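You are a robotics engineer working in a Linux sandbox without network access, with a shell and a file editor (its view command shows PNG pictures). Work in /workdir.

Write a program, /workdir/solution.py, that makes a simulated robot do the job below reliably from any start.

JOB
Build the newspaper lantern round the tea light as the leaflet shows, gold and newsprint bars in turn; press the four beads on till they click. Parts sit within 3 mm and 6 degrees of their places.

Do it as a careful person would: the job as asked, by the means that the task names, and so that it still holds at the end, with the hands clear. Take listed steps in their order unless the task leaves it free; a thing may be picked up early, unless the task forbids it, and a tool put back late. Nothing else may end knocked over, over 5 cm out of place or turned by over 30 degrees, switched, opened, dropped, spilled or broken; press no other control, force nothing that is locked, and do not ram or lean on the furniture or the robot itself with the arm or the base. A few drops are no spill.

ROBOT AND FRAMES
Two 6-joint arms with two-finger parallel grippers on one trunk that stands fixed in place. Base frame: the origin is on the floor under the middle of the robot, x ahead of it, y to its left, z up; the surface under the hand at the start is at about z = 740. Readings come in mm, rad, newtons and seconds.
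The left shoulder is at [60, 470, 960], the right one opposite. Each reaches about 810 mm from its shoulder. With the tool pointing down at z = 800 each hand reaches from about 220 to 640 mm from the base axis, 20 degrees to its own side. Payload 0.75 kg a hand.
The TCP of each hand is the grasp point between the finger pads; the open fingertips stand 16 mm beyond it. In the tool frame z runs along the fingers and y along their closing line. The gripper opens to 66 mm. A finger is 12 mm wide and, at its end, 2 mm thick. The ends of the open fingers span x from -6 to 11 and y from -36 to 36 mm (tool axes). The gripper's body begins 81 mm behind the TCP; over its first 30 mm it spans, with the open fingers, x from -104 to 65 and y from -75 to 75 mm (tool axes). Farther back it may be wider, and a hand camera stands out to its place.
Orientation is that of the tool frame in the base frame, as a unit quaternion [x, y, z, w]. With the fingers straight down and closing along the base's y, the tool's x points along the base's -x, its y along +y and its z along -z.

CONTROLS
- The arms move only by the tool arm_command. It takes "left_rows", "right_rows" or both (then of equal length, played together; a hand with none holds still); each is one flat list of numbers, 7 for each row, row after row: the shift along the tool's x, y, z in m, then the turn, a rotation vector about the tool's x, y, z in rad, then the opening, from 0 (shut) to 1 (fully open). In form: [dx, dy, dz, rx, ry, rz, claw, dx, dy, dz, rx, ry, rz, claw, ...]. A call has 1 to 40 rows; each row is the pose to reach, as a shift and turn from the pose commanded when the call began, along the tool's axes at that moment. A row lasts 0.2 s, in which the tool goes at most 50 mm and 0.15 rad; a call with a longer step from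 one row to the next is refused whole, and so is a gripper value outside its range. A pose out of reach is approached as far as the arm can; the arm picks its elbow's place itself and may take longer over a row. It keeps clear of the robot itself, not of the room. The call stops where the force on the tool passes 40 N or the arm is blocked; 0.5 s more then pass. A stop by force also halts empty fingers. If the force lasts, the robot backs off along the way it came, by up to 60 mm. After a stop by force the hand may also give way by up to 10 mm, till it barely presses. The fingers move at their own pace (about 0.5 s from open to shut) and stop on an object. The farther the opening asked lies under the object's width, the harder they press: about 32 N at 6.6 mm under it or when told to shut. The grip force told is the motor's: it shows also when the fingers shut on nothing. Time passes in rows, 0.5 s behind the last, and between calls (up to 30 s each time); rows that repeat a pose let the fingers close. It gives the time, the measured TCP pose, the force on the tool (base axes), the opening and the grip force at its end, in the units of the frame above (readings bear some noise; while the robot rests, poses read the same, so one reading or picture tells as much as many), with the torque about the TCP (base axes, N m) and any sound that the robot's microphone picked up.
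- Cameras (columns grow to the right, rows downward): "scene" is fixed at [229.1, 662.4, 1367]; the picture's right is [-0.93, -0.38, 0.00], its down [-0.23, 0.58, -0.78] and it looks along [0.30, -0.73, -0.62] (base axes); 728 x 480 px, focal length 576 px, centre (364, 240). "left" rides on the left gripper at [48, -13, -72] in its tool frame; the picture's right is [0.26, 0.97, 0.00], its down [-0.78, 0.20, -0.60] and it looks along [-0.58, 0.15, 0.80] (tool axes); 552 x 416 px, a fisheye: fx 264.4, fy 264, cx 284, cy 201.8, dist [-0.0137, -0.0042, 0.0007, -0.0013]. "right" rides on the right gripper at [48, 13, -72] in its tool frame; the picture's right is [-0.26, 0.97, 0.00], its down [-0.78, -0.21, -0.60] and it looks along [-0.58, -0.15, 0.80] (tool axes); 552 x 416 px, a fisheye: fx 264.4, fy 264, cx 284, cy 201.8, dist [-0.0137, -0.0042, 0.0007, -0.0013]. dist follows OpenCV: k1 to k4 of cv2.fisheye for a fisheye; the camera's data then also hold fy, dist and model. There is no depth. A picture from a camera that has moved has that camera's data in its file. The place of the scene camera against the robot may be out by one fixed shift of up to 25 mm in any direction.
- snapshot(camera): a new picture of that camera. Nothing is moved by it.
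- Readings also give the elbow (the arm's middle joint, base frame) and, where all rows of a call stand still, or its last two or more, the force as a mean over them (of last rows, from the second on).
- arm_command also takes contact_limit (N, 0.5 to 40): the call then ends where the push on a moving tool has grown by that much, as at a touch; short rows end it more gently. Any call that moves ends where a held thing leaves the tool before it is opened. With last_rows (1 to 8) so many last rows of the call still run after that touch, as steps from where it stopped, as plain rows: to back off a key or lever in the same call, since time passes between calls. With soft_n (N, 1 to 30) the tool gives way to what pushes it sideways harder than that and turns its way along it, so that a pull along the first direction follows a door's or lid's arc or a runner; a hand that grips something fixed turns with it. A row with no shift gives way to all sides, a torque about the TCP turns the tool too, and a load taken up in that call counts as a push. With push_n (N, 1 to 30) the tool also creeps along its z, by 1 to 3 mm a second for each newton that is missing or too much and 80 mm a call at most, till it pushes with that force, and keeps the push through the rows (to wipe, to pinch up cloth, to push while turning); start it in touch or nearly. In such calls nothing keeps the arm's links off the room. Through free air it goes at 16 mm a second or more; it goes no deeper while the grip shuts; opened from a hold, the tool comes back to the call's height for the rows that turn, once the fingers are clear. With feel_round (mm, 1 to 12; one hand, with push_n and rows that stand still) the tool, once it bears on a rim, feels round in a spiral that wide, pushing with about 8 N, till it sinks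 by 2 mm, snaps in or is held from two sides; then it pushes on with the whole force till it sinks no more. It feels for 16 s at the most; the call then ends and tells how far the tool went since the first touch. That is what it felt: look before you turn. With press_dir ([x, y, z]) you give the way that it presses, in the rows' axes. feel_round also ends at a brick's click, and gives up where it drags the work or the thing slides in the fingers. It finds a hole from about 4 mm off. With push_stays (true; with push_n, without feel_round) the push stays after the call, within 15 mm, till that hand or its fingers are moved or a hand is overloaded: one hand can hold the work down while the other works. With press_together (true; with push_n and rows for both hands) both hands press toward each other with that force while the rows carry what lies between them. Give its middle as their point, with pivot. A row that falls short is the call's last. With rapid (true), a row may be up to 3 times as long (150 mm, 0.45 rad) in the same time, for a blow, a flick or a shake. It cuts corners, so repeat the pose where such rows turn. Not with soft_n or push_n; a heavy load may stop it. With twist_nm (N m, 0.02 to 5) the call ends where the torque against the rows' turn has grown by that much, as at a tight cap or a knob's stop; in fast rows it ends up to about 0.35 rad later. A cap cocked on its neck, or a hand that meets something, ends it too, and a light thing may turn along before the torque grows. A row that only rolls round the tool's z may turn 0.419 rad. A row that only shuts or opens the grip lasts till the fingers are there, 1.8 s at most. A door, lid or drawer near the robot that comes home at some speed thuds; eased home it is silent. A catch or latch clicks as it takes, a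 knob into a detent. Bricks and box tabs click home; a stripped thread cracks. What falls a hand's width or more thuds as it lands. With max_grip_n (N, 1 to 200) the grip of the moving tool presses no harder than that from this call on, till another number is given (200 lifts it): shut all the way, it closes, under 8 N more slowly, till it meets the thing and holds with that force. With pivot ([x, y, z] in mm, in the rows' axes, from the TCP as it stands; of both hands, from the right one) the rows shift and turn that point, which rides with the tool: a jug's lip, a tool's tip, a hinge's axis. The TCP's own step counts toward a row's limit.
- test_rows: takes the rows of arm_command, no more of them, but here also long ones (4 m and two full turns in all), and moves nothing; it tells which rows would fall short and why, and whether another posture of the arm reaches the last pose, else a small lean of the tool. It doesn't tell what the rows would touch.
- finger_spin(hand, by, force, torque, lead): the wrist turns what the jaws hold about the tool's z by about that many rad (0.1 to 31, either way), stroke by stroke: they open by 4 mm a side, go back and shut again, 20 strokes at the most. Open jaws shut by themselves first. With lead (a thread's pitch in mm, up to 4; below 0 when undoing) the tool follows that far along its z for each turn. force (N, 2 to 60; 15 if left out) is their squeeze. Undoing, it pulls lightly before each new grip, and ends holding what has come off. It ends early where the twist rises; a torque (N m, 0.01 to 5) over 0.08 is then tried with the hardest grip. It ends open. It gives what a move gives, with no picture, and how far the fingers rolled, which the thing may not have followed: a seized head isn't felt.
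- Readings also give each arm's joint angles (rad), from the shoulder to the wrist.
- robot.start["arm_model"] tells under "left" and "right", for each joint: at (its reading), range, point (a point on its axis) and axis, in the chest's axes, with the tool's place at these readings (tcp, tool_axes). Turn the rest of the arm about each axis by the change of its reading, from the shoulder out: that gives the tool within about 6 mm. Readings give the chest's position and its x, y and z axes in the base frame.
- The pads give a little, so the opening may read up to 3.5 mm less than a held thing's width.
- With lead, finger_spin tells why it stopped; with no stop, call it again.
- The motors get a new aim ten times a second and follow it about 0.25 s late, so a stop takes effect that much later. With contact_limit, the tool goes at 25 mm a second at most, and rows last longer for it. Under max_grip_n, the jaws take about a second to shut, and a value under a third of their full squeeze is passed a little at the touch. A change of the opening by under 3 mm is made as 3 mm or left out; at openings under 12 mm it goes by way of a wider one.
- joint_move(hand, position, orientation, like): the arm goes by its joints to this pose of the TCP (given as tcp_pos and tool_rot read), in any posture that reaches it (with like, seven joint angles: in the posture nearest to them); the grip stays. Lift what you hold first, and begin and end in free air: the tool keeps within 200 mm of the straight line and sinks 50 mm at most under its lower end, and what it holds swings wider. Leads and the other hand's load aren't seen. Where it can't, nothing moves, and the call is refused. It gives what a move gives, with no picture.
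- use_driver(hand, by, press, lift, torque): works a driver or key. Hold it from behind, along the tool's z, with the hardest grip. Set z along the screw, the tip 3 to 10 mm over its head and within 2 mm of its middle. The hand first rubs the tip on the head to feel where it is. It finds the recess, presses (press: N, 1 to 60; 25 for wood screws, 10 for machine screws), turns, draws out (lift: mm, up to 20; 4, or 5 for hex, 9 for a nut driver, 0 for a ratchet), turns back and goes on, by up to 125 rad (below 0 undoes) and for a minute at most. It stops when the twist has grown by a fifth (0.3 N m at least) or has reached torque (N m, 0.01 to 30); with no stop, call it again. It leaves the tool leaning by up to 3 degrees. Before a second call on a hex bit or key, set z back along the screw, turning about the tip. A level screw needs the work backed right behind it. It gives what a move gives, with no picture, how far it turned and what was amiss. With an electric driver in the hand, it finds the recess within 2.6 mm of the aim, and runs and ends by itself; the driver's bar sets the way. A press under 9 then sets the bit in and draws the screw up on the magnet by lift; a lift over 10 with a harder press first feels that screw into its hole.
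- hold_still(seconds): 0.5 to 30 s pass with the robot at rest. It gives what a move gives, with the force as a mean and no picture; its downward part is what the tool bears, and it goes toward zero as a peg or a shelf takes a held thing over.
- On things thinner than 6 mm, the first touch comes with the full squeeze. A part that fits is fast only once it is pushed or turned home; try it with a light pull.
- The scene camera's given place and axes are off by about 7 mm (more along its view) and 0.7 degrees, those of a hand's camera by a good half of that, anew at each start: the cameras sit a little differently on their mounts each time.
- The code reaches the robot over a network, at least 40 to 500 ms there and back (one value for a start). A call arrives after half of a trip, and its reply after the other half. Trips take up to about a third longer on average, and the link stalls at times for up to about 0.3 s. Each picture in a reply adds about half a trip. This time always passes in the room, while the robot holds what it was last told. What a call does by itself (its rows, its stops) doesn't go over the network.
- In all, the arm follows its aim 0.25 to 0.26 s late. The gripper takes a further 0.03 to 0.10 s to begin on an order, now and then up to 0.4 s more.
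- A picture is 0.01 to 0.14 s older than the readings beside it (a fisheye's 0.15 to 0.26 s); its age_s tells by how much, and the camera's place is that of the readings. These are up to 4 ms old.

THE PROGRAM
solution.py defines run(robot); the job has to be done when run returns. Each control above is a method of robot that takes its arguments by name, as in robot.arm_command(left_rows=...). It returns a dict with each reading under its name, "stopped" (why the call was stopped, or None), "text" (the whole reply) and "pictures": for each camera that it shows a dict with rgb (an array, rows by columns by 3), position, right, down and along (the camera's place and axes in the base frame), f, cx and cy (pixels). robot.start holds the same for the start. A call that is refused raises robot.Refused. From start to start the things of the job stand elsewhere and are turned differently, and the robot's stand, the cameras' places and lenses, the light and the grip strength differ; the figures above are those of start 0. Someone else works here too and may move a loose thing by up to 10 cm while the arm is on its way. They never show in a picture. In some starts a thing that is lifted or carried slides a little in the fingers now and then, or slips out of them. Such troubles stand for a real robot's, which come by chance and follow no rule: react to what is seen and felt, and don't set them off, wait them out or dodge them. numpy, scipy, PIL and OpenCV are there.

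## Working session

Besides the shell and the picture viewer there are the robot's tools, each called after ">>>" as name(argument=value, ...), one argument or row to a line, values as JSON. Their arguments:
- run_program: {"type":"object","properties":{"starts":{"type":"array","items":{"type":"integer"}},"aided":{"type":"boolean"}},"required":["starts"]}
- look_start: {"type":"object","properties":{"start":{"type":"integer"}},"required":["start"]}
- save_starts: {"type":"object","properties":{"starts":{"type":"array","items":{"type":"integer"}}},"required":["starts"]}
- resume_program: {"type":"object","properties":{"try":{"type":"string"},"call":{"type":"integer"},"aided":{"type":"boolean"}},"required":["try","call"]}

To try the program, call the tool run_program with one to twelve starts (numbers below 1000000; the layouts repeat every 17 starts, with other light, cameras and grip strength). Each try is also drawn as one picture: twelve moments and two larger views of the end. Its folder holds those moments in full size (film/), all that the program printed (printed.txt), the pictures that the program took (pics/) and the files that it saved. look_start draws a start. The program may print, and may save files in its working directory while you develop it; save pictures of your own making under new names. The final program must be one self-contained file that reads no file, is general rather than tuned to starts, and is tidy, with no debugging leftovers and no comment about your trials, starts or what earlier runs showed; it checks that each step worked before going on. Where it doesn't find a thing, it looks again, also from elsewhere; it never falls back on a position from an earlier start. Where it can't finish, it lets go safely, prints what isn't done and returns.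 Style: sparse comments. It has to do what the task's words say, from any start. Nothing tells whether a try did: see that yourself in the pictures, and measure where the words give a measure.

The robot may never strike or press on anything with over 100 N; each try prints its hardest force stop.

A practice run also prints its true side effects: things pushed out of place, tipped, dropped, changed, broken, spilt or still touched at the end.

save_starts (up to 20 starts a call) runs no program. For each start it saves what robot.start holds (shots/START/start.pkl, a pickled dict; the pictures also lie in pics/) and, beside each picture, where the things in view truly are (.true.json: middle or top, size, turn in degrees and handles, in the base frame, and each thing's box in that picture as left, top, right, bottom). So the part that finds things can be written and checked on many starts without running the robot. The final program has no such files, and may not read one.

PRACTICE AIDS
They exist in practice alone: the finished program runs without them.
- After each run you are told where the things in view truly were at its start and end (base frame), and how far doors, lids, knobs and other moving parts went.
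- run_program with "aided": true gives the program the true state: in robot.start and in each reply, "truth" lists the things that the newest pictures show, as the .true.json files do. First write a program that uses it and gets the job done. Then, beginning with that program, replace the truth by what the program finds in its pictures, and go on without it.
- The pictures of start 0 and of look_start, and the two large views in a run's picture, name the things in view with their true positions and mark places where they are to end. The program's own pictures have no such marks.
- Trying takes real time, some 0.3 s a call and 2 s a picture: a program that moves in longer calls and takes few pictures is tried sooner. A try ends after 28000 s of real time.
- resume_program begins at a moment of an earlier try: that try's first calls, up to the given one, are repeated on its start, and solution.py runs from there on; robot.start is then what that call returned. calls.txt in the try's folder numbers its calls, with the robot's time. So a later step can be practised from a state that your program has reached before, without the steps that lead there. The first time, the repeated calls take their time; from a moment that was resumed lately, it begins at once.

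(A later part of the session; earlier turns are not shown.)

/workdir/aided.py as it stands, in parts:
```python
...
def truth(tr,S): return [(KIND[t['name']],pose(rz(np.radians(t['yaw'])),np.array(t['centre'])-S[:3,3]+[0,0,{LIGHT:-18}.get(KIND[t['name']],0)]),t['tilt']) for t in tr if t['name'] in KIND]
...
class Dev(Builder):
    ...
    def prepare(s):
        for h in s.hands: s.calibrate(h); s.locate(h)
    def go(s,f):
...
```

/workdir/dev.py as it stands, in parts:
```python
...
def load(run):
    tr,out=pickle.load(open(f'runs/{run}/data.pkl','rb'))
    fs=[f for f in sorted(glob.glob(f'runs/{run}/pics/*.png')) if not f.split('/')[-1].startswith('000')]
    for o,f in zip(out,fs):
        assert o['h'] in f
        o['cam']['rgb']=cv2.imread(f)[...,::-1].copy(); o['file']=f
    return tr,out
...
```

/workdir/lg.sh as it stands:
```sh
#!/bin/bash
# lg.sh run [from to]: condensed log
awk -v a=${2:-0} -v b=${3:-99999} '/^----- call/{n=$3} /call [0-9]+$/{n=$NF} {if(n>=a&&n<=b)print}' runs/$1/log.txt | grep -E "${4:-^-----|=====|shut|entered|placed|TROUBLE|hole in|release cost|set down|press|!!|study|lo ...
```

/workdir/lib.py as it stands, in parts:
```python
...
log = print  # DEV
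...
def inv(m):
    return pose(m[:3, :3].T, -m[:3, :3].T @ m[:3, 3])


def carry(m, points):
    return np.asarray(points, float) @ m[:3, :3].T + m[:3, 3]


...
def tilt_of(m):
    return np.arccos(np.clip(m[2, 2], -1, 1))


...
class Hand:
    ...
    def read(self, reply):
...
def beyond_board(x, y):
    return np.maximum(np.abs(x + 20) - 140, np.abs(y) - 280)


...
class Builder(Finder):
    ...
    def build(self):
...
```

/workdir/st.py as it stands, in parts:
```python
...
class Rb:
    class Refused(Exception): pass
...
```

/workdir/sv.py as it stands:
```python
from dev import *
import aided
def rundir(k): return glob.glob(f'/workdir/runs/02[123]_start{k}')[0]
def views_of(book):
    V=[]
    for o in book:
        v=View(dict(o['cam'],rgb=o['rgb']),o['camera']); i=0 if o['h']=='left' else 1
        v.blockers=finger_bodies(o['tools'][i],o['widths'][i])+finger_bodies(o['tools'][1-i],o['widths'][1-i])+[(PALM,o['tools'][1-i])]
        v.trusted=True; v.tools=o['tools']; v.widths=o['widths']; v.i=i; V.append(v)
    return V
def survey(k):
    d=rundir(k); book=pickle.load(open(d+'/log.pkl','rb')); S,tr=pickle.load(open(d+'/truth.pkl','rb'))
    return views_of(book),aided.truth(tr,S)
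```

```bash
cd /workdir; (timeout 280 python dry.py 10 11 8 > d1.txt 2>&1 &  timeout 280 python dry.py 13 6 1 > d2.txt 2>&1; wait); cat d1.txt d2.txt | sed 's/  */ /g' | cut -c1-150
```

```text
#### layout 10 14 [(0, 0), (0, 0), (0, 0), (0, 0)] 12s
===== newsprint bar 5.3 left 0 [-80. 288.8 2.28 -0.22 0.02 2.95]
48s
#### layout 11 14 [(0, 0), (0, 0), (0, 0), (0, 131)] 13s
===== newsprint bar 10.6 right 1 [104. -18. 8.5 -0.22 -0.15 1.16]
 release cost inf
 set down 2.8 [ -20. -150. 10.7 0.01 0.02 0.85]
 tight route [ -2.19 225.69]
 tight route [ -2.28 225.69]
 tight route [ -2.71 314.92]
42s
#### layout 8 14 [(0, 0), (0, 0), (0, 0), (148, 155)] 15s
===== newsprint bar 8.1 right 2 [ 95.2 -289.7 -5. -0. 0. 0.08]
 release cost inf
 set down 2.1 [-120. -25. 7. -0. -0. 1.57]
===== bead 19.5 right 1 [144.34 -33.06 -2.54 0.22 2.58 0. ]
 release cost inf
 set down 14.0 [-95. 100. 7.6 -0.07 2.04 -0.67]
===== bead 19.3 left 0 [-95. 100. 7.6 -0.07 2.04 -0.67]
 release cost inf
 set down 8.3 [-95. 100. 7.6 -0.33 1.22 0.45]
48s
#### layout 13 14 [(0, 0), (0, 0), (0, 0), (0, 0)] 14s
===== gold bar 5.2 left 0 [-96. 106. 7. 0. 0. 0.]
===== newsprint bar 7.4 right 1 [ 69.1 -304.3 -2. 1.57 -0.01 -0.01]
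 release cost inf
 set down 4.3 [ -70. -150. 13.93 0.12 0.12 1.57]
36s
#### layout 6 14 [(0, 0), (0, 0), (0, 0), (0, 0)] 14s
===== gold bar 9.6 left 1 [142.6 158. -2. 1.21 1.2 1.2 ]
 release cost inf
 set down 6.7 [-95. 50. 11.53 1.8 -1.99 -0.66]
===== newsprint bar 9.8 right 2 [96.8 2.3 7. -0. 0. 1.83]
 release cost inf
 set down 1.0 [ -20. -125. 7. -0. 0. -0.22]
43s
#### layout 1 14 [(0, 0), (0, 0), (0, 109), (0, 0)] 12s
===== bead 11.5 right 1 [129.43 -22.63 -4.88 0. 0. 0. ]
 release cost inf
 set down 3.2 [-95. 125. 7.07 -0.19 0.23 1.66]
71s
```

```bash
cd /workdir; cat > x_full.py <<'E'
import sys; sys.path.insert(0,'/workdir')
from aided import *
CAP=3900
class X(Dev):
    def advance(s,kind,seats):
        if time.time()-s.t0>CAP: raise s.robot.Refused('cap')
        super().advance(kind,seats)
def run(robot):
    b=X(robot)
    def job(): b.prepare(); b.build()
    b.go(job)
E
cp x_full.py solution.py
```

```text
(no output)
```

>>> run_program(
  starts=[35,40,43,46],
  aided=true,
)

```text
start 35: the program ran to its end; ended at 1521 s after 694 calls; force stops 0; side effects: none; picture: runs/027_start35/film.png
truly, at the start (base frame, mm): battery tea light middle [556.0, -286.0, 770.0], turned 99.0 degrees; gold bar middle [363.0, 45.0, 759.0], turned 0.0 degrees; gold bar middle [363.0, -265.0, 759.0], turned 0.0 degrees; newsprint bar middle [305.0, -56.0, 759.0], turned 87.0 degrees; newsprint bar middle [551.0, -186.0, 759.0], turned -108.0 degrees; gold bar middle [363.0, 145.0, 759.0], turned 0.0 degrees; gold bar middle [348.0, -182.0, 759.0], turned 46.0 degrees; newsprint bar middle [404.0, 208.0, 759.0], turned 8.0 degrees; newsprint bar middle [346.0, -312.0, 759.0], turned -178.0 degrees; bangle crown middle [525.0, 126.0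, 756.0], turned 3.0 degrees; top bead middle [418.0, 82.0, 760.0], turned -53.0 degrees; top bead middle [509.0, -324.0, 760.0], turned 16.0 degrees; top bead middle [566.0, -376.0, 748.0], turned -6.0 degrees; top bead middle [587.0, -83.0, 748.0], turned -126.0 degrees; lantern foot middle [458.0, -60.0, 797.0], turned -90.0 degrees; blue work board middle [438.0, -60.0, 751.0], turned -90.0 degrees
truly, at the end (base frame, mm): battery tea light middle [460.0, -59.0, 788.0], turned 129.0 degrees; gold bar middle [501.0, -59.0, 777.0], turned 90.0 degrees; gold bar middle [502.0, -59.0, 805.0], turned -90.0 degrees; newsprint bar middle [460.0, -17.0, 791.0], turned 180.0 degrees; newsprint bar middle [460.0, -101.0, 791.0], turned 180.0 degrees; gold bar middle [417.0, -59.0, 805.0], turned 90.0 degrees; gold bar middle [418.0, -59.0, 777.0], turned 90.0 degrees; newsprint bar middle [459.0, -17.0, 819.0], turned -180.0 degrees; newsprint bar middle [459.0, -101.0, 819.0], turned 180.0 degrees; bangle crown middle [459.0, -60.0, 830.0], turned 0.0 degrees; top bead middle [417.0, -17.0, 843.0], turned -100.0 degrees; top bead middle [417.0, -101.0, 843.0], turned 12.0 degrees; top bead middle [501.0, -17.0, 843.0], turned -80.0 degrees; top bead middle [629.0, -47.0, 748.0], turned -162.0 degrees; lantern foot middle [459.0, -59.0, 797.0], turned -90.0 degrees; blue work board middle [438.0, -60.0, 751.0], turned -90.0 degrees
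GAVE UP no bead is to be had sim 1521 real 2371 ['newsprint bar was set down @230', 'bead was not caught @564', 'bead was set down @586', 'bead was set down @610']

start 40: the program ran to its end; ended at 1774 s after 856 calls; force stops 0; side effects: none; picture: runs/027_start40/film.png
truly, at the start (base frame, mm): battery tea light middle [485.0, -176.0, 770.0], turned -15.0 degrees; gold bar middle [359.0, 132.0, 759.0], turned -178.0 degrees; gold bar middle [314.0, -257.0, 759.0], turned -91.0 degrees; newsprint bar middle [363.0, 95.0, 759.0], turned 0.0 degrees; newsprint bar middle [554.0, -57.0, 759.0], turned -76.0 degrees; gold bar middle [599.0, 99.0, 750.0], turned -90.0 degrees; gold bar middle [331.0, -84.0, 759.0], turned -153.0 degrees; newsprint bar middle [511.0, 227.0, 757.0], turned 62.0 degrees; newsprint bar middle [457.0, -347.0, 756.0], turned -164.0 degrees; bangle crown middle [485.0, 90.0, 756.0], turned 7.0 degrees; top bead middle [332.0, -355.0, 748.0], turned -136.0 degrees; top bead middle [441.0, -248.0, 760.0], turned -58.0 degrees; top bead middle [322.0, -174.0, 760.0], turned 110.0 degrees; top bead middle [571.0, -282.0, 760.0], turned 75.0 degrees; lantern foot middle [458.0, -60.0, 797.0], turned -90.0 degrees; blue work board middle [438.0, -60.0, 751.0], turned -90.0 degrees
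truly, at the end (base frame, mm): battery tea light middle [459.0, -60.0, 788.0], turned 0.0 degrees; gold bar middle [417.0, -60.0, 805.0], turned -90.0 degrees; gold bar middle [501.0, -59.0, 777.0], turned 90.0 degrees; newsprint bar middle [459.0, -18.0, 791.0], turned 180.0 degrees; newsprint bar middle [459.0, -101.0, 819.0], turned -180.0 degrees; gold bar middle [501.0, -60.0, 805.0], turned 90.0 degrees; gold bar middle [417.0, -59.0, 777.0], turned -90.0 degrees; newsprint bar middle [459.0, -18.0, 819.0], turned 180.0 degrees; newsprint bar middle [459.0, -101.0, 791.0], turned 0.0 degrees; bangle crown middle [459.0, -60.0, 830.0], turned 0.0 degrees; top bead middle [501.0, -18.0, 843.0], turned -17.0 degrees; top bead middle [416.0, -101.0, 843.0], turned -73.0 degrees; top bead middle [500.0, -102.0, 843.0], turned 50.0 degrees; top bead middle [417.0, -17.0, 843.0], turned 42.0 degrees; lantern foot middle [458.0, -60.0, 797.0], turned -90.0 degrees; blue work board middle [438.0, -60.0, 751.0], turned -90.0 degrees
END ok sim 1774 real 2867 ['gold bar is not where it was @305', 'gold bar was set down @331', 'newsprint bar was set down @407', 'bead was set down @481', 'bead was set down @663']

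start 43: the program ran to its end; ended at 1558 s after 835 calls; force stops 0; side effects: none; picture: runs/027_start43/film.png
truly, at the start (base frame, mm): battery tea light middle [518.0, -170.0, 770.0], turned -90.0 degrees; gold bar middle [333.0, -50.0, 759.0], turned 128.0 degrees; gold bar middle [448.0, -266.0, 759.0], turned 179.0 degrees; newsprint bar middle [506.0, 228.0, 756.0], turned 144.0 degrees; newsprint bar middle [394.0, -175.0, 759.0], turned 1.0 degrees; gold bar middle [363.0, 145.0, 759.0], turned 0.0 degrees; gold bar middle [554.0, -72.0, 759.0], turned -83.0 degrees; newsprint bar middle [382.0, 198.0, 759.0], turned 21.0 degrees; newsprint bar middle [353.0, -361.0, 750.0], turned 3.0 degrees; bangle crown middle [484.0, 69.0, 756.0], turned -176.0 degrees; top bead middle [475.0, -160.0, 760.0], turned -12.0 degrees; top bead middle [562.0, -296.0, 760.0], turned -96.0 degrees; top bead middle [526.0, -266.0, 760.0], turned -57.0 degrees; top bead middle [575.0, -257.0, 760.0], turned 147.0 degrees; lantern foot middle [458.0, -60.0, 797.0], turned -90.0 degrees; blue work board middle [438.0, -60.0, 751.0], turned -90.0 degrees
truly, at the end (base frame, mm): battery tea light middle [458.0, -61.0, 788.0], turned -74.0 degrees; gold bar middle [501.0, -60.0, 805.0], turned -90.0 degrees; gold bar middle [417.0, -60.0, 777.0], turned -90.0 degrees; newsprint bar middle [459.0, -18.0, 791.0], turned 0.0 degrees; newsprint bar middle [458.0, -102.0, 791.0], turned 180.0 degrees; gold bar middle [417.0, -60.0, 805.0], turned 90.0 degrees; gold bar middle [500.0, -61.0, 777.0], turned -90.0 degrees; newsprint bar middle [458.0, -18.0, 819.0], turned 179.0 degrees; newsprint bar middle [458.0, -102.0, 819.0], turned 0.0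 degrees; bangle crown middle [459.0, -59.0, 830.0], turned 180.0 degrees; top bead middle [500.0, -102.0, 843.0], turned 36.0 degrees; top bead middle [501.0, -18.0, 843.0], turned 30.0 degrees; top bead middle [416.0, -102.0, 843.0], turned 74.0 degrees; top bead middle [417.0, -18.0, 843.0], turned -173.0 degrees; lantern foot middle [459.0, -60.0, 797.0], turned -90.0 degrees; blue work board middle [438.0, -60.0, 751.0], turned -90.0 degrees
END ok sim 1558 real 2572 ['newsprint bar was set down @285', 'bead was set down @409', 'bead was set down @479', 'bead was set down @638']

start 46: the program ran to its end; ended at 2182 s after 992 calls; force stops 0; side effects: none; picture: runs/027_start46/film.png
truly, at the start (base frame, mm): battery tea light middle [377.0, 84.0, 770.0], turned -82.0 degrees; gold bar middle [373.0, -27.0, 759.0], turned 93.0 degrees; gold bar middle [307.0, -264.0, 758.0], turned 94.0 degrees; newsprint bar middle [549.0, -21.0, 759.0], turned 81.0 degrees; newsprint bar middle [488.0, -164.0, 759.0], turned 56.0 degrees; gold bar middle [356.0, 264.0, 758.0], turned 142.0 degrees; gold bar middle [329.0, -50.0, 759.0], turned 85.0 degrees; newsprint bar middle [517.0, 284.0, 750.0], turned 179.0 degrees; newsprint bar middle [413.0, -299.0, 756.0], turned -122.0 degrees; bangle crown middle [496.0, 141.0, 756.0], turned 6.0 degrees; top bead middle [494.0, -302.0, 748.0], turned -29.0 degrees; top bead middle [354.0, -300.0, 748.0], turned 116.0 degrees; top bead middle [399.0, -127.0, 760.0], turned -123.0 degrees; top bead middle [548.0, -286.0, 760.0], turned -104.0 degrees; lantern foot middle [458.0, -10.0, 797.0], turned -90.0 degrees; blue work board middle [438.0, -10.0, 751.0], turned -90.0 degrees
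truly, at the end (base frame, mm): battery tea light middle [459.0, -9.0, 788.0], turned -22.0 degrees; gold bar middle [417.0, -10.0, 777.0], turned -90.0 degrees; gold bar middle [501.0, -10.0, 805.0], turned -90.0 degrees; newsprint bar middle [460.0, 32.0, 791.0], turned 0.0 degrees; newsprint bar middle [459.0, -52.0, 791.0], turned 0.0 degrees; gold bar middle [501.0, -10.0, 777.0], turned -90.0 degrees; gold bar middle [417.0, -10.0, 805.0], turned -90.0 degrees; newsprint bar middle [460.0, 32.0, 819.0], turned 0.0 degrees; newsprint bar middle [459.0, -52.0, 819.0], turned 0.0 degrees; bangle crown middle [459.0, -10.0, 830.0], turned 90.0 degrees; top bead middle [416.0, -52.0, 843.0], turned -119.0 degrees; top bead middle [501.0, 32.0, 843.0], turned -47.0 degrees; top bead middle [500.0, -52.0, 843.0], turned -137.0 degrees; top bead middle [417.0, 32.0, 843.0], turned 8.0 degrees
END ok sim 2182 real 3597 ['gold bar was not caught @188', 'newsprint bar was set down @322', 'bead was set down @525', 'bead was set down @590', 'bead was set down @661', 'bead was set down @783', 'bead was set down @879']
```

```bash
cd /workdir; ls runs | tail -4; ./lg.sh 027_start35 0 30 'lies bead'; ./lg.sh 027_start35 355 700 '^-----|=====|shut|entered|placed|TROUBLE|hole in|release cost|set down|press|lose|held up|!!|study|closer' | cut -c1-140
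```

```text
027_start35
027_start40
027_start43
027_start46
 lies bead [-40.34 141.9 8.01] yaw 0 tilt 0 TRUE [-40. 142. 8.] yaw -53 tilt 0
 lies bead [ 50.95 -264.61 7.96] yaw 0 tilt 0 TRUE [ 51. -264. 8.] yaw 16 tilt 0
 lies bead [ 107.79 -317.95 -3.95] yaw 0 tilt 0 TRUE [ 108. -316. -4.] yaw -6 tilt 109
 lies bead [129.4 -22.58 -4.94] yaw 0 tilt 0 TRUE [129. -23. -4.] yaw -126 tilt 0
----- call 357 sim 717 real 1119
 placed 0.71 1.13
----- call 359 sim 717 real 1123
 study newsprint bar 1.55 [-54.8 268.4 7. -0. 0. 0.15]
===== newsprint bar 2.3 left 0 [-54. 268.4 7. -0. 0. 0.15] [-9. 0. -2.23 0. 0.6 0. ]
 shut 4.9 [ 0.99 0.11 0.75 0.06 0.63 -0.17]
 release cost 0.4
 entered 1.06 21.37 31.0
----- call 384 sim 770 real 1205
 placed 1.24 1.63
----- call 386 sim 770 real 1209
===== newsprint bar 0.1 right 0 [ -18.8 -126. 7. -0. 0. 3.01] [ 0. 0. -5. 0. -0. 3.14]
 shut 4.9 [ 0.53 -0.32 -0.33 0.3 0.52 0.14]
 release cost 0.0
 entered 0.83 19.92 31.0
----- call 407 sim 814 real 1292
 placed 0.79 0.68
----- call 409 sim 814 real 1295
 study crown 0.58 [ 68. 186.8 4. 0. 0. 0.05]
===== crown 2.7 left 0 [ 68. 186.8 4. 0. 0. 0.05] [-32.5 0. -1.39 -0.31 0.31 1.55]
 shut 3.1 [ 0.94 1.07 1.19 -0.33 -0.07 0.08]
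 release cost 1.2
 entered 0.69 6.49 17.0
----- call 438 sim 881 real 1427
 placed 1.41 1.92
----- call 440 sim 881 real 1430
 study bead 0.73 [ 51.75 -264.61 7. 0. 0. 0. ]
===== bead 0.4 right 0 [ 50.9 -264.52 7.95 0. 0. 0. ] [ 0. 0. -3. 0. -0. 0.26]
 shut 16.4 [0.49 0.74 0.11 0.17 0.32 0.06]
 hole in tool [0.05 0.12 0.99] expected [0.01 0. 1. ]
 release cost 0.2
 entered 0.84 5.91 9.0
----- call 474 sim 978 real 1565
 placed 1.61 3.63
 !! 492 arm_command None ['heard: snap']
 press 0 14 right lean 0.0 True [-0.85 -1.33 0.02]
----- call 493 sim 1017 real 1640
 study bead 0.57 [ 107.79 -316.25 -5. 0. 0. 0. ]
 study bead 0.68 [-39.54 141.9 7. 0. 0. 0. ]
===== bead 0.6 left 0 [-40.35 142.1 7.93 0. 0. 0. ] [ 0.89 0. -2.87 0. -0.3 0. ]
 shut 16.4 [ 0.08 1.3 0.04 -0.08 -0.06 -0.02]
 hole in tool [0.3 0.12 0.95] expected [ 0.29 -0. 0.96]
 release cost 0.5
 entered 0.24 2.75 9.0
----- call 533 sim 1126 real 1784
 placed 0.26 2.55
 !! 544 arm_command None ['heard: snap']
 press 0 14 right lean 0.15 True [ 0.26 0.08 -0.65]
----- call 545 sim 1149 real 1825
 study bead 0.65 [130.2 -20.08 -5. 0. 0. 0. ]
===== bead 11.6 right 1 [129.28 -22.66 -4.13 0. 0. 0. ] [ 2.73 2.39 -1.45 0.55 -0.31 0.41]
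 held up 3.79
 shut 0.0 [ 1.15 0.13 -0.15 -0.34 -0.22 0.25]
 lose TRUE [171. 13. -4.] yaw -162 tilt 112
TROUBLE a bead was not caught
----- call 569 sim 1206 real 1901
===== bead 12.3 right 0 [ 107.27 -317.21 -2.82 -1.31 1.45 0. ] [ 2.59 1.5 0.24 0.43 -1.61 0.4 ]
 shut 16.4 [ 0.9 0.48 -0.26 -0.23 0.14 -0.01]
 hole in tool [ 1. 0.01 -0.03] expected [ 1. -0. -0.08]
 release cost inf
 set down 8.4 [ -95. -100. 7.6 -1.32 0.76 1.74]
 lose TRUE [-100. -88. 8.] yaw 97 tilt 155
TROUBLE a bead was set down
----- call 591 sim 1262 real 1972
 study bead 0.61 [-99.18 -88.86 7. 0. 0. 0.75]
===== bead 19.4 right 0 [-100.06 -88.49 9.53 -2.52 -0.99 -0. ] [-0.72 2.69 1.11 1.25 1.63 -0.85]
 shut 16.4 [-0.61 0.09 1.11 -0.24 -0.18 -0.01]
 hole in tool [-0.92 -0.09 -0.38] expected [-0.93 -0. -0.37]
 release cost inf
 set down 8.7 [ -95. -100. 7.6 -0.37 -1.23 -0.56]
 lose TRUE [-95. -97. 9.] yaw 27 tilt 79
TROUBLE a bead was set down
----- call 614 sim 1321 real 2048
 study bead 0.64 [-94.03 -98.15 7. 0. 0. -0.72]
===== bead 1.4 right 0 [-94.67 -98.73 9.3 -0.91 -1.06 0. ] [-1.47 0.85 -2.48 0.16 0.59 -0.51]
 shut 16.6 [ 1.25 0.24 -1.09 0.1 -0.1 -0.36]
 hole in tool [-0.61 0.14 0.78] expected [-0.57 0. 0.82]
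 release cost 0.9
 entered 1.73 8.71 9.0
TROUBLE a bead does not go into its place
----- call 657 sim 1429 real 2217
 hole in tool [-0.67 0.13 0.73] expected [-0.61 0.14 0.78]
 release cost 1.6
 entered 0.77 3.84 9.0
----- call 675 sim 1477 real 2293
 placed 0.68 3.03
 !! 691 arm_command None ['heard: snap']
 press 0 14 right lean 0.39 True [1.23 0.69 0.3 ]
----- call 692 sim 1505 real 2356
TROUBLE no bead is to be had
----- call 692 sim 1505 real 2357
TROUBLE no bead is to be had
----- call 692 sim 1505 real 2357
TROUBLE no bead is to be had
----- call 692 sim 1505 real 2357
TROUBLE no bead is to be had
----- call 692 sim 1505 real 2357
TROUBLE no bead is to be had
----- call 692 sim 1505 real 2358
TROUBLE no bead is to be had
----- call 692 sim 1505 real 2358
TROUBLE no bead is to be had
----- call 692 sim 1505 real 2358
TROUBLE no bead is to be had
----- call 692 sim 1505 real 2358
TROUBLE no bead is to be had
----- call 692 sim 1505 real 2359
TROUBLE no bead is to be had
----- call 692 sim 1505 real 2359
TROUBLE no bead is to be had
----- call 692 sim 1505 real 2359
TROUBLE no bead is to be had
----- call 692 sim 1505 real 2359
TROUBLE no bead is to be had
----- call 692 sim 1505 real 2360
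TROUBLE no bead is to be had
----- call 692 sim 1505 real 2360
TROUBLE no bead is to be had
----- call 692 sim 1505 real 2360
TROUBLE no bead is to be had
----- call 692 sim 1505 real 2360
TROUBLE no bead is to be had
----- call 692 sim 1505 real 2361
TROUBLE no bead is to be had
----- call 692 sim 1505 real 2361
TROUBLE no bead is to be had
```

View /workdir/runs/027_start35/film.png

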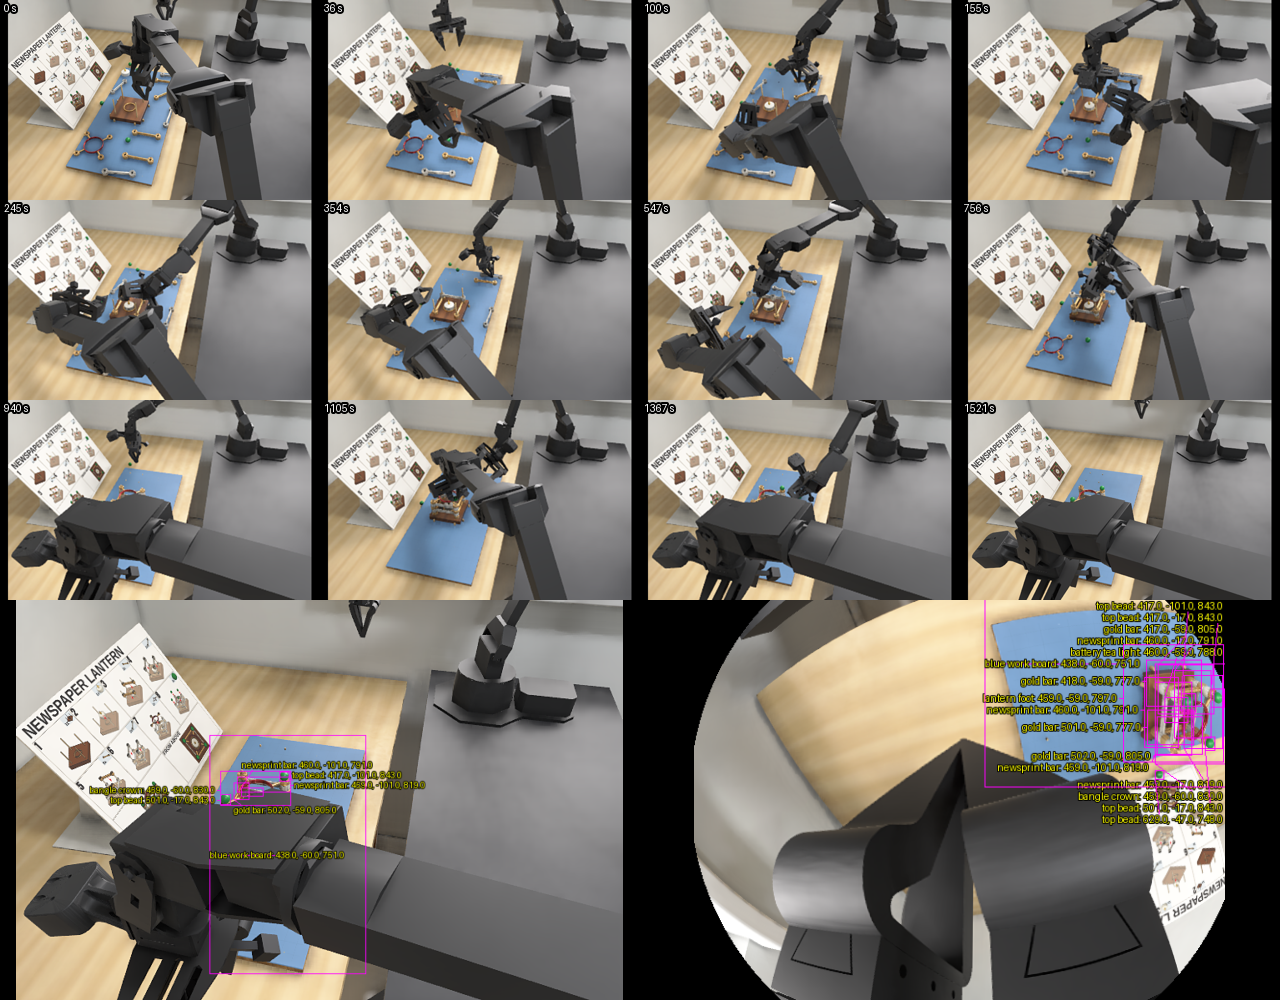

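```bash
cd /workdir; sed -n '/----- call 545/,/TROUBLE/p' runs/027_start35/log.txt | grep -v '^ *fit' | sed 's/  */ /g' | cut -c1-120 | tail -24; python - <<'E'
from sv import *
import pickle
for k in range(17):
    S,_=pickle.load(open(rundir(k)+'/truth.pkl','rb')); V,T=None,None
    import json,glob
    t=json.load(open(glob.glob(f'shots/{k}/pics/*scene.true.json')[0])); t=t if isinstance(t,list) else t.get('things',t)
    out=[]
    for x in t:
        if x['name']=='top bead':
            p=np.array(x['centre'])-S[:3,3]; o=beyond_board(p[0],p[1])
            if o>-3 or (p[0]>40 and abs(p[1])<130): out.append((p.astype(int).tolist(),int(o),x['tilt']))
    print(k,S[:2,3],out)
E
```

```text
 [129.32 -22.67 -4.22] TRUE [129. -23. -4.] yaw -126 tilt 0 call 551
 hole 0.0 [0.57 0.51 0.64]
 lies bead [129.32 -22.67 -4.22] yaw 0 tilt 0 TRUE [129. -23. -4.] yaw -126 tilt 0
 vantage right 16.36 [ 0.44 0.9 1.17 0.81 0.75 -2.39]
 look right [ 0.27 -0.38 0.66 -0.06 0.02 -0.02] 0.97 116
 [129.28 -22.66 -4.13] TRUE [129. -23. -4.] yaw -126 tilt 0 call 553
 hole 0.0 [0.57 0.51 0.64]
 lies bead [129.28 -22.66 -4.13] yaw 0 tilt 0 TRUE [129. -23. -4.] yaw -126 tilt 0
===== bead 11.6 right 1 [129.28 -22.66 -4.13 0. 0. 0. ] [ 2.73 2.39 -1.45 0.55 -0.31 0.41]
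 look right [-0.22 -0.28 0.14 0.14 -0.07 0.09] 1.0 113
 [129.26 -23.03 -4.26] TRUE [129. -23. -4.] yaw -126 tilt 0 call 555
 settle [ 2.3 -2.1 3.38]
 settle [ 1. -0.74 3.39]
 held up 3.79
 settle [-2.75 1.08 0.09]
 settle [-1.63 0.99 -0.3 ]
 look right [-0.16 -0.11 -0.02 0.06 -0.01 0.05] 0.96 128
 [126.78 -24.6 -1.2 ] TRUE [129. -22. -4.] yaw -126 tilt 0 call 560
 settle [-0.37 -0.67 0.86]
 look right [ 0.13 -0.06 0.13 0.02 -0. 0.02] 0.97 120
 [126.17 -24.83 -1.29] TRUE [129. -22. -4.] yaw -126 tilt 0 call 562
 shut 0.0 [ 1.15 0.13 -0.15 -0.34 -0.22 0.25]
 lose TRUE [171. 13. -4.] yaw -162 tilt 112
TROUBLE a bead was not caught
0 [508. -10.] []
1 [458. -60.] [([108, -316, -4], 36, 109), ([129, -23, -4], 9, 0)]
2 [508. -10.] [([102, -298, -4], 18, 155), ([88, -124, 8], -32, 0)]
3 [458. -60.] [([88, -30, 8], -32, 0), ([133, -59, -4], 13, 0)]
4 [508. -10.] [([118, -115, 8], -2, 0)]
5 [458. -60.] [([111, -109, 8], -9, 0), ([91, 21, 8], -29, 0)]
6 [458. -60.] [([-126, -295, -4], 15, 0)]
7 [458. -60.] [([125, -317, -3], 37, 79), ([48, -98, 8], -72, 0)]
8 [458. -10.] [([144, -33, -4], 24, 155)]
9 [458. -60.] []
10 [ 408. -110.] []
11 [458. -60.] [([157, -180, -4], 37, 131), ([-172, -69, -4], 12, 0)]
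12 [458. -10.] [([36, -292, -4], 12, 0), ([-104, -290, -4], 10, 0)]
13 [508. -10.] [([52, -107, 8], -68, 0)]
14 [458. -60.] []
15 [508. -10.] [([110, -75, 8], -10, 0), ([-102, -294, -4], 14, 0), ([117, 89, 8], -3, 0)]
16 [508. -10.] [([116, -61, 8], -4, 0), ([70, -112, 8], -50, 0)]
```

```bash
cd /workdir; for r in 40 43 46; do echo == $r; ./lg.sh 027_start$r 0 1000 '^===== bead|hole in|release cost (inf|[1-9][0-9])|set down|lose|held up|TROUBLE|press' | grep -v "was set down" | cut -c1-125; done
```

```text
== 40
 closer 0.5 [142.1 158.3 -2. 1.22 1.19 1.19]
 closer 0.28 [131.6 86.1 2.28 -0.1 0.13 1.35]
 closer 0.47 [142.1 157.8 -2. 1.21 1.2 1.2 ]
 lose TRUE [141. 159. -2.] yaw -90 tilt 90
TROUBLE a gold bar is not where it was
 closer 0.53 [141.8 157.5 -2. 1.22 1.2 1.2 ]
 release cost inf
 set down 6.0 [-95. 125. 11.45 1.79 -1.99 -0.66]
 lose TRUE [-98. 124. 7.] yaw 85 tilt 180
 release cost inf
 set down 1.1 [ -20. -125. 7.3 -0. -0.01 -0.22]
 lose TRUE [ -18. -119. 7.] yaw 171 tilt 0
===== bead 0.4 right 0 [-136.46 -114.22 7.89 0. 0. 0. ] [ 0. 0. -3. 0. -0. 0.79]
 hole in tool [0.04 0.33 0.94] expected [ 0.01 -0. 1. ]
 release cost inf
 set down 3.6 [ -95. -100. 7.35 -0.11 0.42 -2.36]
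 lose TRUE [-97. -97. 8.] yaw 100 tilt 0
===== bead 0.4 right 0 [ -17.08 -188.32 8. 0. 0. 0. ] [ 0. 0. -3. 0. -0. 0.52]
 hole in tool [0.04 0.16 0.99] expected [ 0. -0. 1.]
TROUBLE a bead does not go into its place
 hole in tool [-0. 0.17 0.99] expected [0.04 0.16 0.99]
 press 0 14 right lean 0.0 True [-0. -0.32 0.34]
===== bead 0.5 right 0 [ 113.18 -222.1 7.99 0. 0. 0. ] [ 0.43 0.12 -2.97 0.02 -0.15 0.26]
 hole in tool [0.05 0.16 0.99] expected [ 0.15 -0. 0.99]
TROUBLE a bead does not go into its place
 hole in tool [0.08 0.18 0.98] expected [0.05 0.16 0.99]
TROUBLE a bead does not go into its place
 hole in tool [0.07 0.26 0.96] expected [0.08 0.18 0.98]
 set down 2.9 [ -20. -125. 7.09 -0.15 0.26 -1.54]
 held up 2.6
 lose TRUE [ -24. -126. 8.] yaw 127 tilt 0
===== bead 0.5 right 0 [-96.97 -97.51 7.8 -0.11 0.42 -2.36] [-0.32 -0.32 -2.97 -0.18 -0.07 -2.35]
 held up 2.26
 hole in tool [ 0.33 -0.16 0.93] expected [0.15 0. 0.99]
 press 0 14 right lean 0.15 True [ 0.33 -0.65 0.23]
===== bead 1.1 right 0 [-126.57 -295.51 -4.05 0. 0. 0. ] [-0. -1.3 -2.7 -0.35 -0.35 -1.54]
 hole in tool [ 0.33 -0.06 0.94] expected [0.43 0. 0.9 ]
TROUBLE a bead does not go into its place
 hole in tool [ 0.36 -0.05 0.93] expected [ 0.33 -0.06 0.94]
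 press 0 14 right lean 0.39 True [-0.25 -0.69 0.23]
===== bead 0.5 right 0 [ -24.4 -126.89 8.26 -0.15 0.26 -1.53] [-0.12 0.43 -2.97 0.14 -0.11 1.83]
 hole in tool [-0.16 -0.09 0.98] expected [0.15 0. 0.99]
TROUBLE a bead does not go into its place
 hole in tool [-0.17 -0.08 0.98] expected [-0.16 -0.09 0.98]
 press 0 14 right lean 0.15 True [ 0.37 0.2 -0.09]
== 43
 closer 0.56 [-107.1 -300.6 -2. 1.57 0.04 0.04]
 held up 2.35
 release cost inf
 set down 3.3 [ -95. -175. 11.91 0.15 0.07 1.2 ]
 lose TRUE [ -84. -177. 7.] yaw 66 tilt 0
 held up 1.85
===== bead 0.4 right 0 [ 68.14 -206.16 8. 0. 0. 0. ] [ 0. 0. -3. 0. -0. 0.52]
 hole in tool [ 0.08 -0.03 1. ] expected [-0. 0. 1.]
TROUBLE a bead does not go into its place
 hole in tool [ 0.37 -0.09 0.92] expected [ 0.08 -0.03 1. ]
TROUBLE a bead does not go into its place
 hole in tool [ 0.38 -0.09 0.92] expected [ 0.37 -0.09 0.92]
 set down 1.6 [ -95. -100. 6.51 -0.17 -0.01 2.54]
 held up 2.43
 lose TRUE [ -94. -102. 8.] yaw 33 tilt 0
===== bead 0.4 right 0 [ 104.29 -236.21 7.9 0. 0. 0. ] [ 0.43 0.12 -2.97 0.02 -0.15 0.26]
 hole in tool [0.24 0.07 0.97] expected [0.15 0. 0.99]
TROUBLE a bead does not go into its place
 hole in tool [0.29 0.09 0.95] expected [0.24 0.07 0.97]
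TROUBLE a bead does not go into its place
 hole in tool [0.33 0.07 0.94] expected [0.29 0.09 0.95]
 set down 2.6 [-95. 100. 6.62 -0.08 0.14 1.15]
 lose TRUE [-98. 99. 8.] yaw -20 tilt 0
===== bead 0.4 right 0 [ 117.24 -197.04 7.92 0. 0. 0. ] [ 0.43 0.12 -2.97 0.02 -0.15 0.26]
 hole in tool [ 0.28 -0.07 0.96] expected [ 0.15 -0. 0.99]
TROUBLE a bead does not go into its place
 hole in tool [ 0.26 -0.05 0.96] expected [ 0.28 -0.07 0.96]
 held up 2.35
 press 0 14 right lean -0.1 True [ 1.2 1.89 -0.01]
===== bead 0.4 right 0 [ 17.11 -100.09 7.63 0. 0. 0. ] [ 0.22 0.39 -2.97 0.08 -0.14 1.05]
 hole in tool [ 0.22 -0.17 0.96] expected [0.15 0. 0.99]
TROUBLE a bead does not go into its place
 hole in tool [ 0.24 -0.18 0.96] expected [ 0.22 -0.17 0.96]
TROUBLE a bead does not go into its place
 hole in tool [ 0.19 -0.17 0.97] expected [ 0.24 -0.18 0.96]
 set down 2.3 [ -20. -125. 7.03 -0.17 0.29 2.47]
 lose TRUE [ -19. -127. 8.] yaw -9 tilt 0
===== bead 0.4 right 0 [ -94.3 -102.16 7.87 -0.17 -0.01 2.55] [ 0.12 0.43 -2.97 0.14 0.11 -1.83]
 hole in tool [-0.05 0.15 0.99] expected [-0.15 0. 0.99]
 press 0 14 right lean 0.0 True [-0.14 -0.94 -0.12]
===== bead 0.4 right 0 [ -19.65 -127.34 8. -0.17 0.29 2.48] [-0. -0.45 -2.97 -0.12 -0.12 -1.57]
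 hole in tool [-0.09 0.24 0.97] expected [ 0.15 -0. 0.99]
 press 0 14 right lean -0.1 True [0.9 0.85 0.48]
===== bead 0.8 right 0 [-98.21 98.79 7.85 -0.08 0.14 1.15] [ 1.13 -0.65 -2.7 -0.12 -0.44 -0.51]
 hole in tool [0.2 0.2 0.96] expected [ 0.43 -0. 0.9 ]
 press 0 14 right lean -0.34 True [1.72 1.7 0.13]
== 46
 closer 0.64 [ 58.8 293.2 -2. 0.02 2.21 2.21]
 held up 2.31
 held up 2.26
 held up 2.28
 held up 11.88
 lose TRUE [-117. -102. 7.] yaw 88 tilt 0
TROUBLE a gold bar was not caught
 held up 2.67
 release cost inf
 set down 4.8 [-70. 175. 11.28 0.34 0.22 1.44]
 lose TRUE [-64. 173. 7.] yaw 82 tilt 0
===== bead 0.7 right 0 [ 90.18 -276.53 7.85 0. 0. 0. ] [ 0.63 -0.63 -2.87 -0.12 -0.28 -0.78]
 hole in tool [0.2 0.31 0.93] expected [0.3 0. 0.96]
TROUBLE a bead does not go into its place
 hole in tool [0.33 0.19 0.92] expected [0.2 0.31 0.93]
 press 0 14 left lean 0.1 True [ 0.64 0.31 -0.17]
===== bead 0.7 right 0 [ -59.19 -117.46 7.87 0. 0. 0. ] [-0.44 0.77 -2.87 0.31 -0.18 2.08]
 hole in tool [0.36 0.16 0.92] expected [ 0.29 -0. 0.96]
TROUBLE a bead does not go into its place
 hole in tool [0.35 0.2 0.91] expected [0.36 0.16 0.92]
TROUBLE a bead does not go into its place
 hole in tool [0.19 0.36 0.91] expected [0.35 0.2 0.91]
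 set down 3.9 [ -95. -100. 7.52 0.11 0.45 -2.13]
 lose TRUE [-96. -97. 8.] yaw 108 tilt 0
===== bead 1.1 right 0 [-104.52 -290.32 -4.02 0. 0. 0. ] [-0. -0.45 -2.97 -0.12 -0.12 -1.57]
 hole in tool [0.2 0.05 0.98] expected [0.14 0. 0.99]
TROUBLE a bead does not go into its place
 hole in tool [ 0.36 -0.02 0.93] expected [0.2 0.05 0.98]
TROUBLE a bead does not go into its place
 hole in tool [0.47 0.06 0.88] expected [ 0.36 -0.02 0.93]
 set down 2.2 [ -45. -125. 6.43 -0.07 0.1 1.86]
 lose TRUE [ -44. -123. 8.] yaw -35 tilt 0
===== bead 0.5 right 0 [ 35.6 -292.66 -4.08 0. 0. 0. ] [ 0. 0. -3. 0. -0. 1.57]
 hole in tool [-0.11 0.02 0.99] expected [0. 0. 1.]
TROUBLE a bead does not go into its place
 hole in tool [-0.11 0.29 0.95] expected [-0.11 0.02 0.99]
TROUBLE a bead does not go into its place
 hole in tool [-0.08 0.24 0.97] expected [-0.11 0.29 0.95]
 set down 2.1 [ -70. -175. 6.96 0.22 -0.28 2.96]
 lose TRUE [ -70. -172. 8.] yaw -82 tilt 0
===== bead 0.4 right 0 [ -70.59 -172.58 7.83 0.22 -0.29 2.95] [-0. -0. -3. -0. -0. -2.62]
 hole in tool [-0.13 -0.13 0.98] expected [-0. -0. 1.]
 press 0 14 right lean 0.0 True [-1.26 0.89 -0.55]
===== bead 0.6 right 0 [ -44.29 -123.68 7.87 -0.07 0.1 1.86] [ 0.89 0. -2.87 0. -0.3 0. ]
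 hole in tool [0.14 0.26 0.96] expected [ 0.3 -0. 0.95]
TROUBLE a bead does not go into its place
 hole in tool [0.44 0.31 0.84] expected [0.14 0.26 0.96]
TROUBLE a bead does not go into its place
 hole in tool [0.51 0.23 0.83] expected [0.44 0.31 0.84]
 set down 3.5 [-95. 75. 7.09 0.09 0.26 -0.27]
 lose TRUE [-96. 78. 8.] yaw -118 tilt 0
===== bead 0.8 right 0 [-96.81 -97.77 7.89 0.12 0.46 -2.13] [ 0.63 0.63 -2.87 0.12 -0.28 0.78]
 hole in tool [-0.2 0.26 0.94] expected [0.29 0. 0.96]
TROUBLE a bead does not go into its place
 hole in tool [-0.14 0.33 0.93] expected [-0.2 0.26 0.94]
TROUBLE a bead does not go into its place
 hole in tool [-0.14 0.39 0.91] expected [-0.14 0.33 0.93]
 release cost inf
 set down 3.6 [ -95. -100. 7.6 -0.38 0.38 -2.21]
 lose TRUE [-90. -96. 8.] yaw -80 tilt 0
===== bead 0.6 right 0 [-90.67 -97.56 7.99 -0.38 0.38 -2.2 ] [-0.77 0.44 -2.87 0.39 -0.1 2.59]
 hole in tool [-0.03 -0.23 0.97] expected [0.29 0. 0.96]
 press 0 14 right lean 0.25 True [ 0.55 -0.49 -0.34]
===== bead 0.9 left 0 [-96.9 78.02 7.94 0.09 0.26 -0.27] [ 0.65 -1.13 -2.7 -0.24 -0.41 -1.03]
 hole in tool [0.2 0.2 0.96] expected [0.43 0. 0.9 ]
 press 0 14 left lean 0.34 True [ 1.76 -1.11 1.08]
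```

```bash
cd /workdir; cat > an5.py <<'E'
import sys,re,pickle,numpy as np
from aided import *
for run in sys.argv[1:]:
    L=open(f'runs/{run}/log.txt').read().split('\n'); book={e['n']:e for e in pickle.load(open(f'runs/{run}/log.pkl','rb'))}
    print('==',run); last=[]; bead=False
    for i,l in enumerate(L):
        if l.startswith('====='): bead='bead' in l
        if 'TRUE' in l and 'call' in l: last.append(l)
        if bead and l.startswith('  entered'):
            a,b=[x for x in last if x.split()[-1]!=last[-1].split()[-1]][-1],last[-1]
            def P(x):
                n=int(x.split()[-1]); e=book[n]; v=re.findall(r'\[([^\]]*)\]',x); est=np.array(v[0].split(),float); tr=np.array(v[1].split(),float)
                part=[p for p in e['parts'] if p[2]][0]; k=int(part[2]=='right'); T=e['tools'][k]; post=np.sign(est[:2])*42+e['foot'][:2,3]
                ft=[t['centre'] for t in e['truth'] if t['name']=='lantern foot']; 
                return est-np.r_[post,0],tr-np.r_[np.sign(est[:2])*42+(np.array(ft[0][:2])-e['S'][:2,3] if ft else 0),0],x.split('tilt')[1].split()[0],round(np.degrees(tilt_of(part[1]))),T,carry(inv(T),est),n
            A,B=P(a),P(b)
            print(A[6],'est',A[0].round(1),'true',A[1].astype(int),'tilt',A[2],'| est',B[0].round(1),'true',B[1].astype(int),'tilt',B[2],'| tool moved',(carry(B[4],A[5])-carry(A[4],A[5])).round(1),'slid',(B[5]-A[5]).round(1),'OK' if float(l.split()[2])<6.5 and float(l.split()[1])<2.5 else '--')
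E
python an5.py 027_start35 027_start40 027_start43 027_start46 | sed 's/  */ /g; s/\[ /[/g; s/ \]/]/g'
```

```text
== 027_start35
469 est [-0.1 -0.1 101.2] true [2 0 100] tilt 8 | est [-0.1 -0.8 94.9] true [3 -1 94] tilt 24 | tool moved [0.7 -1. -6.8] slid [0.7 0.1 -0.6] OK
528 est [-0.3 0.5 102.1] true [-1 0 102] tilt 6 | est [-0. -0.2 91.7] true [0 0 92] tilt 6 | tool moved [0.1 -0.8 -10.4] slid [-0.1 0.1 0.] OK
653 est [0.2 1.3 100.7] true [-1 1 100] tilt 6 | est [1.1 1.4 97.7] true [1 1 97] tilt 3 | tool moved [1. 0.1 -2.7] slid [-0.2 -0.1 0.2] --
670 est [-0.4 0.5 101.] true [-1 0 100] tilt 4 | est [0.7 0.4 92.8] true [0 0 92] tilt 4 | tool moved [1.3 -0.3 -7.9] slid [-0.1 -0.2 0.3] OK
== 027_start40
534 est [0.1 -0.3 101.6] true [0 0 101] tilt 4 | est [0.6 -0.2 96.1] true [0 0 96] tilt 4 | tool moved [0.4 0. -5.4] slid [-0.1 -0.1 0.1] --
550 est [0.3 0. 101.1] true [1 0 101] tilt 3 | est [-0.8 -0.5 92.] true [0 0 92] tilt 3 | tool moved [-1. -0.7 -9.3] slid [0.1 0. -0.2] OK
615 est [0.7 -0.8 99.3] true [1 -1 100] tilt 7 | est [0.8 0.5 96.8] true [1 1 97] tilt 7 | tool moved [-0.1 1.5 -2.9] slid [0.3 -0.1 -0.4] --
648 est [1.2 -0.9 100.1] true [2 -2 100] tilt 5 | est [2.7 -0.9 98.3] true [3 -2 98] tilt 9 | tool moved [1.5 0.3 -2.5] slid [0.3 -0.1 -0.8] --
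690 est [-0.1 -1.1 100.4] true [0 0 100] tilt 5 | est [0.4 -0.3 91.9] true [0 0 92] tilt 5 | tool moved [0.4 0.7 -8.3] slid [-0. -0.1 0.1] OK
747 est [-0. -0.5 102.1] true [0 0 102] tilt 6 | est [1.5 0. 96.2] true [1 1 96] tilt 6 | tool moved [1.5 0.4 -6.] slid [0.1 0.1 -0.1] --
766 est [0.1 0.2 100.4] true [0 1 100] tilt 5 | est [1. -0.5 92.8] true [1 0 93] tilt 5 | tool moved [0.6 -0.8 -7.4] slid [-0.2 -0.1 0.3] OK
820 est [0. 0.8 100.1] true [0 0 100] tilt 3 | est [0.9 1. 96.7] true [1 0 96] tilt 3 | tool moved [0.9 0.1 -3.4] slid [0. 0. -0.] --
839 est [0.8 0.4 100.4] true [1 -1 100] tilt 4 | est [0.5 0.7 93.5] true [0 -1 92] tilt 4 | tool moved [-0.4 0.2 -7.4] slid [0.1 0.1 -0.4] OK
== 027_start43
379 est [-0.7 0.2 100.4] true [-1 1 100] tilt 5 | est [0.5 0.1 96.2] true [0 1 95] tilt 14 | tool moved [1.6 0.4 -5.7] slid [0.5 -0.1 -1.6] --
394 est [0.6 -0.4 101.2] true [1 0 101] tilt 4 | est [0.5 0.1 97.4] true [1 0 97] tilt 4 | tool moved [-0.1 0.5 -3.9] slid [-0.1 0.1 -0.1] --
438 est [-0.5 -0.5 99.3] true [-1 0 99] tilt 8 | est [1.5 -1.6 96.5] true [1 -1 96] tilt 7 | tool moved [2.3 -1. -3.3] slid [0.2 -0. -0.6] --
465 est [-0.8 0.1 99.9] true [-1 1 100] tilt 7 | est [1.4 0. 98.8] true [0 1 99] tilt 7 | tool moved [2.3 -0.2 -1.1] slid [-0.1 0. -0.] --
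521 est [-0.6 0. 101.8] true [-1 -1 101] tilt 8 | est [-0.1 0.6 96.7] true [-1 0 97] tilt 8 | tool moved [0.5 0.6 -5.1] slid [0. 0. 0.1] --
552 est [-0.3 -0.3 100.2] true [-1 -1 100] tilt 5 | est [-0.2 -0. 92.6] true [-1 0 93] tilt 5 | tool moved [-0. 0.1 -7.3] slid [-0. 0. 0.2] OK
608 est [-0.7 -0.7 101.9] true [0 1 101] tilt 4 | est [-0.3 -1.2 96.6] true [-1 0 96] tilt 4 | tool moved [0.2 -0.5 -5.2] slid [-0.1 -0. 0.2] --
625 est [-0.7 -0.8 101.1] true [0 1 101] tilt 5 | est [0. -0.7 96.5] true [0 0 97] tilt 5 | tool moved [0.4 -0.1 -4.3] slid [-0.2 -0. 0.5] --
692 est [-1. -1.4 101.8] true [1 0 102] tilt 2 | est [-0.4 -0.9 92.2] true [0 0 93] tilt 1 | tool moved [0.6 0.4 -9.1] slid [-0.2 -0. 0.5] OK
745 est [0.3 -0.8 100.3] true [0 1 100] tilt 4 | est [-0.4 -1.3 92.2] true [-1 1 92] tilt 4 | tool moved [-0.8 -0.6 -8.1] slid [-0. -0.1 0.] OK
810 est [-0.1 -0.1 96.9] true [-1 0 97] tilt 5 | est [-0. 0.4 95.] true [-1 0 95] tilt 5 | tool moved [-0. -0.1 -1.4] slid [-0.4 -0. 0.6] OK
== 027_start46
412 est [1.4 0.3 101.5] true [1 0 101] tilt 5 | est [2.1 2.6 98.6] true [2 1 99] tilt 5 | tool moved [0.9 1.8 -2.6] slid [-0.2 -0.1 0.3] --
438 est [0.7 0.4 101.1] true [0 -1 101] tilt 6 | est [0.8 0.9 93.6] true [0 -1 94] tilt 6 | tool moved [0.2 0.5 -7.6] slid [0.1 0.1 -0.1] OK
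485 est [0.5 0. 101.6] true [0 0 101] tilt 10 | est [1.4 -1.1 96.4] true [1 -1 96] tilt 9 | tool moved [0.9 -1.1 -5.4] slid [0. -0.1 -0.2] --
511 est [0.8 0.2 100.7] true [1 0 100] tilt 8 | est [1.8 0. 97.3] true [2 0 97] tilt 8 | tool moved [1.1 -0.1 -3.6] slid [0. 0. -0.2] --
556 est [0.6 0.6 101.4] true [1 1 101] tilt 4 | est [1. 0.8 97.2] true [1 1 97] tilt 6 | tool moved [0.1 0.2 -4.1] slid [-0.2 -0.2 0.1] --
577 est [0.4 0.2 100.9] true [1 0 101] tilt 5 | est [1.2 0.9 98.2] true [2 1 98] tilt 6 | tool moved [1.1 0.6 -3.] slid [0.1 -0. -0.3] --
627 est [0.4 -0.1 98.4] true [1 0 99] tilt 7 | est [1.5 1. 97.6] true [2 2 98] tilt 9 | tool moved [0.8 1.4 -1.9] slid [0.5 -0. -1.] --
648 est [0.6 0.5 101.] true [1 1 101] tilt 4 | est [0. -0. 96.6] true [1 1 97] tilt 4 | tool moved [-0.6 -0.5 -4.3] slid [-0.1 0. 0.1] --
690 est [-0.6 -0. 102.] true [1 0 101] tilt 7 | est [-1.1 0.2 93.4] true [0 0 92] tilt 10 | tool moved [-0.2 0.2 -8.6] slid [0.4 -0.1 0.1] OK
739 est [0.8 -0.2 100.8] true [1 0 100] tilt 7 | est [2.3 2.7 97.] true [2 3 97] tilt 20 | tool moved [1.3 2.4 -3.7] slid [-0.4 -0.1 0.2] --
767 est [0.6 1.9 101.9] true [0 2 102] tilt 5 | est [0.3 2.2 98.5] true [0 2 99] tilt 4 | tool moved [-0.1 0.2 -3.3] slid [-0.1 0. 0.1] --
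834 est [1.3 1.2 101.2] true [1 2 101] tilt 6 | est [2.3 3.4 100.4] true [2 4 100] tilt 6 | tool moved [1. 2.4 -1.] slid [0.1 -0.1 -0.2] --
866 est [0.2 1.4 102.3] true [0 2 102] tilt 4 | est [2.4 1.5 99.2] true [1 2 99] tilt 3 | tool moved [2. 0.3 -3.7] slid [0.3 -0.1 -0.5] --
919 est [-0.5 0.7 100.7] true [0 0 100] tilt 3 | est [-0.5 0.2 93.] true [0 0 92] tilt 3 | tool moved [0.1 -0.6 -7.9] slid [0.1 0.1 -0.1] OK
967 est [-0.4 -0. 101.9] true [-1 0 102] tilt 4 | est [0.9 -0.2 94.5] true [0 -1 95] tilt 4 | tool moved [1.3 -0.2 -7.4] slid [0. 0. -0.1] OK
```

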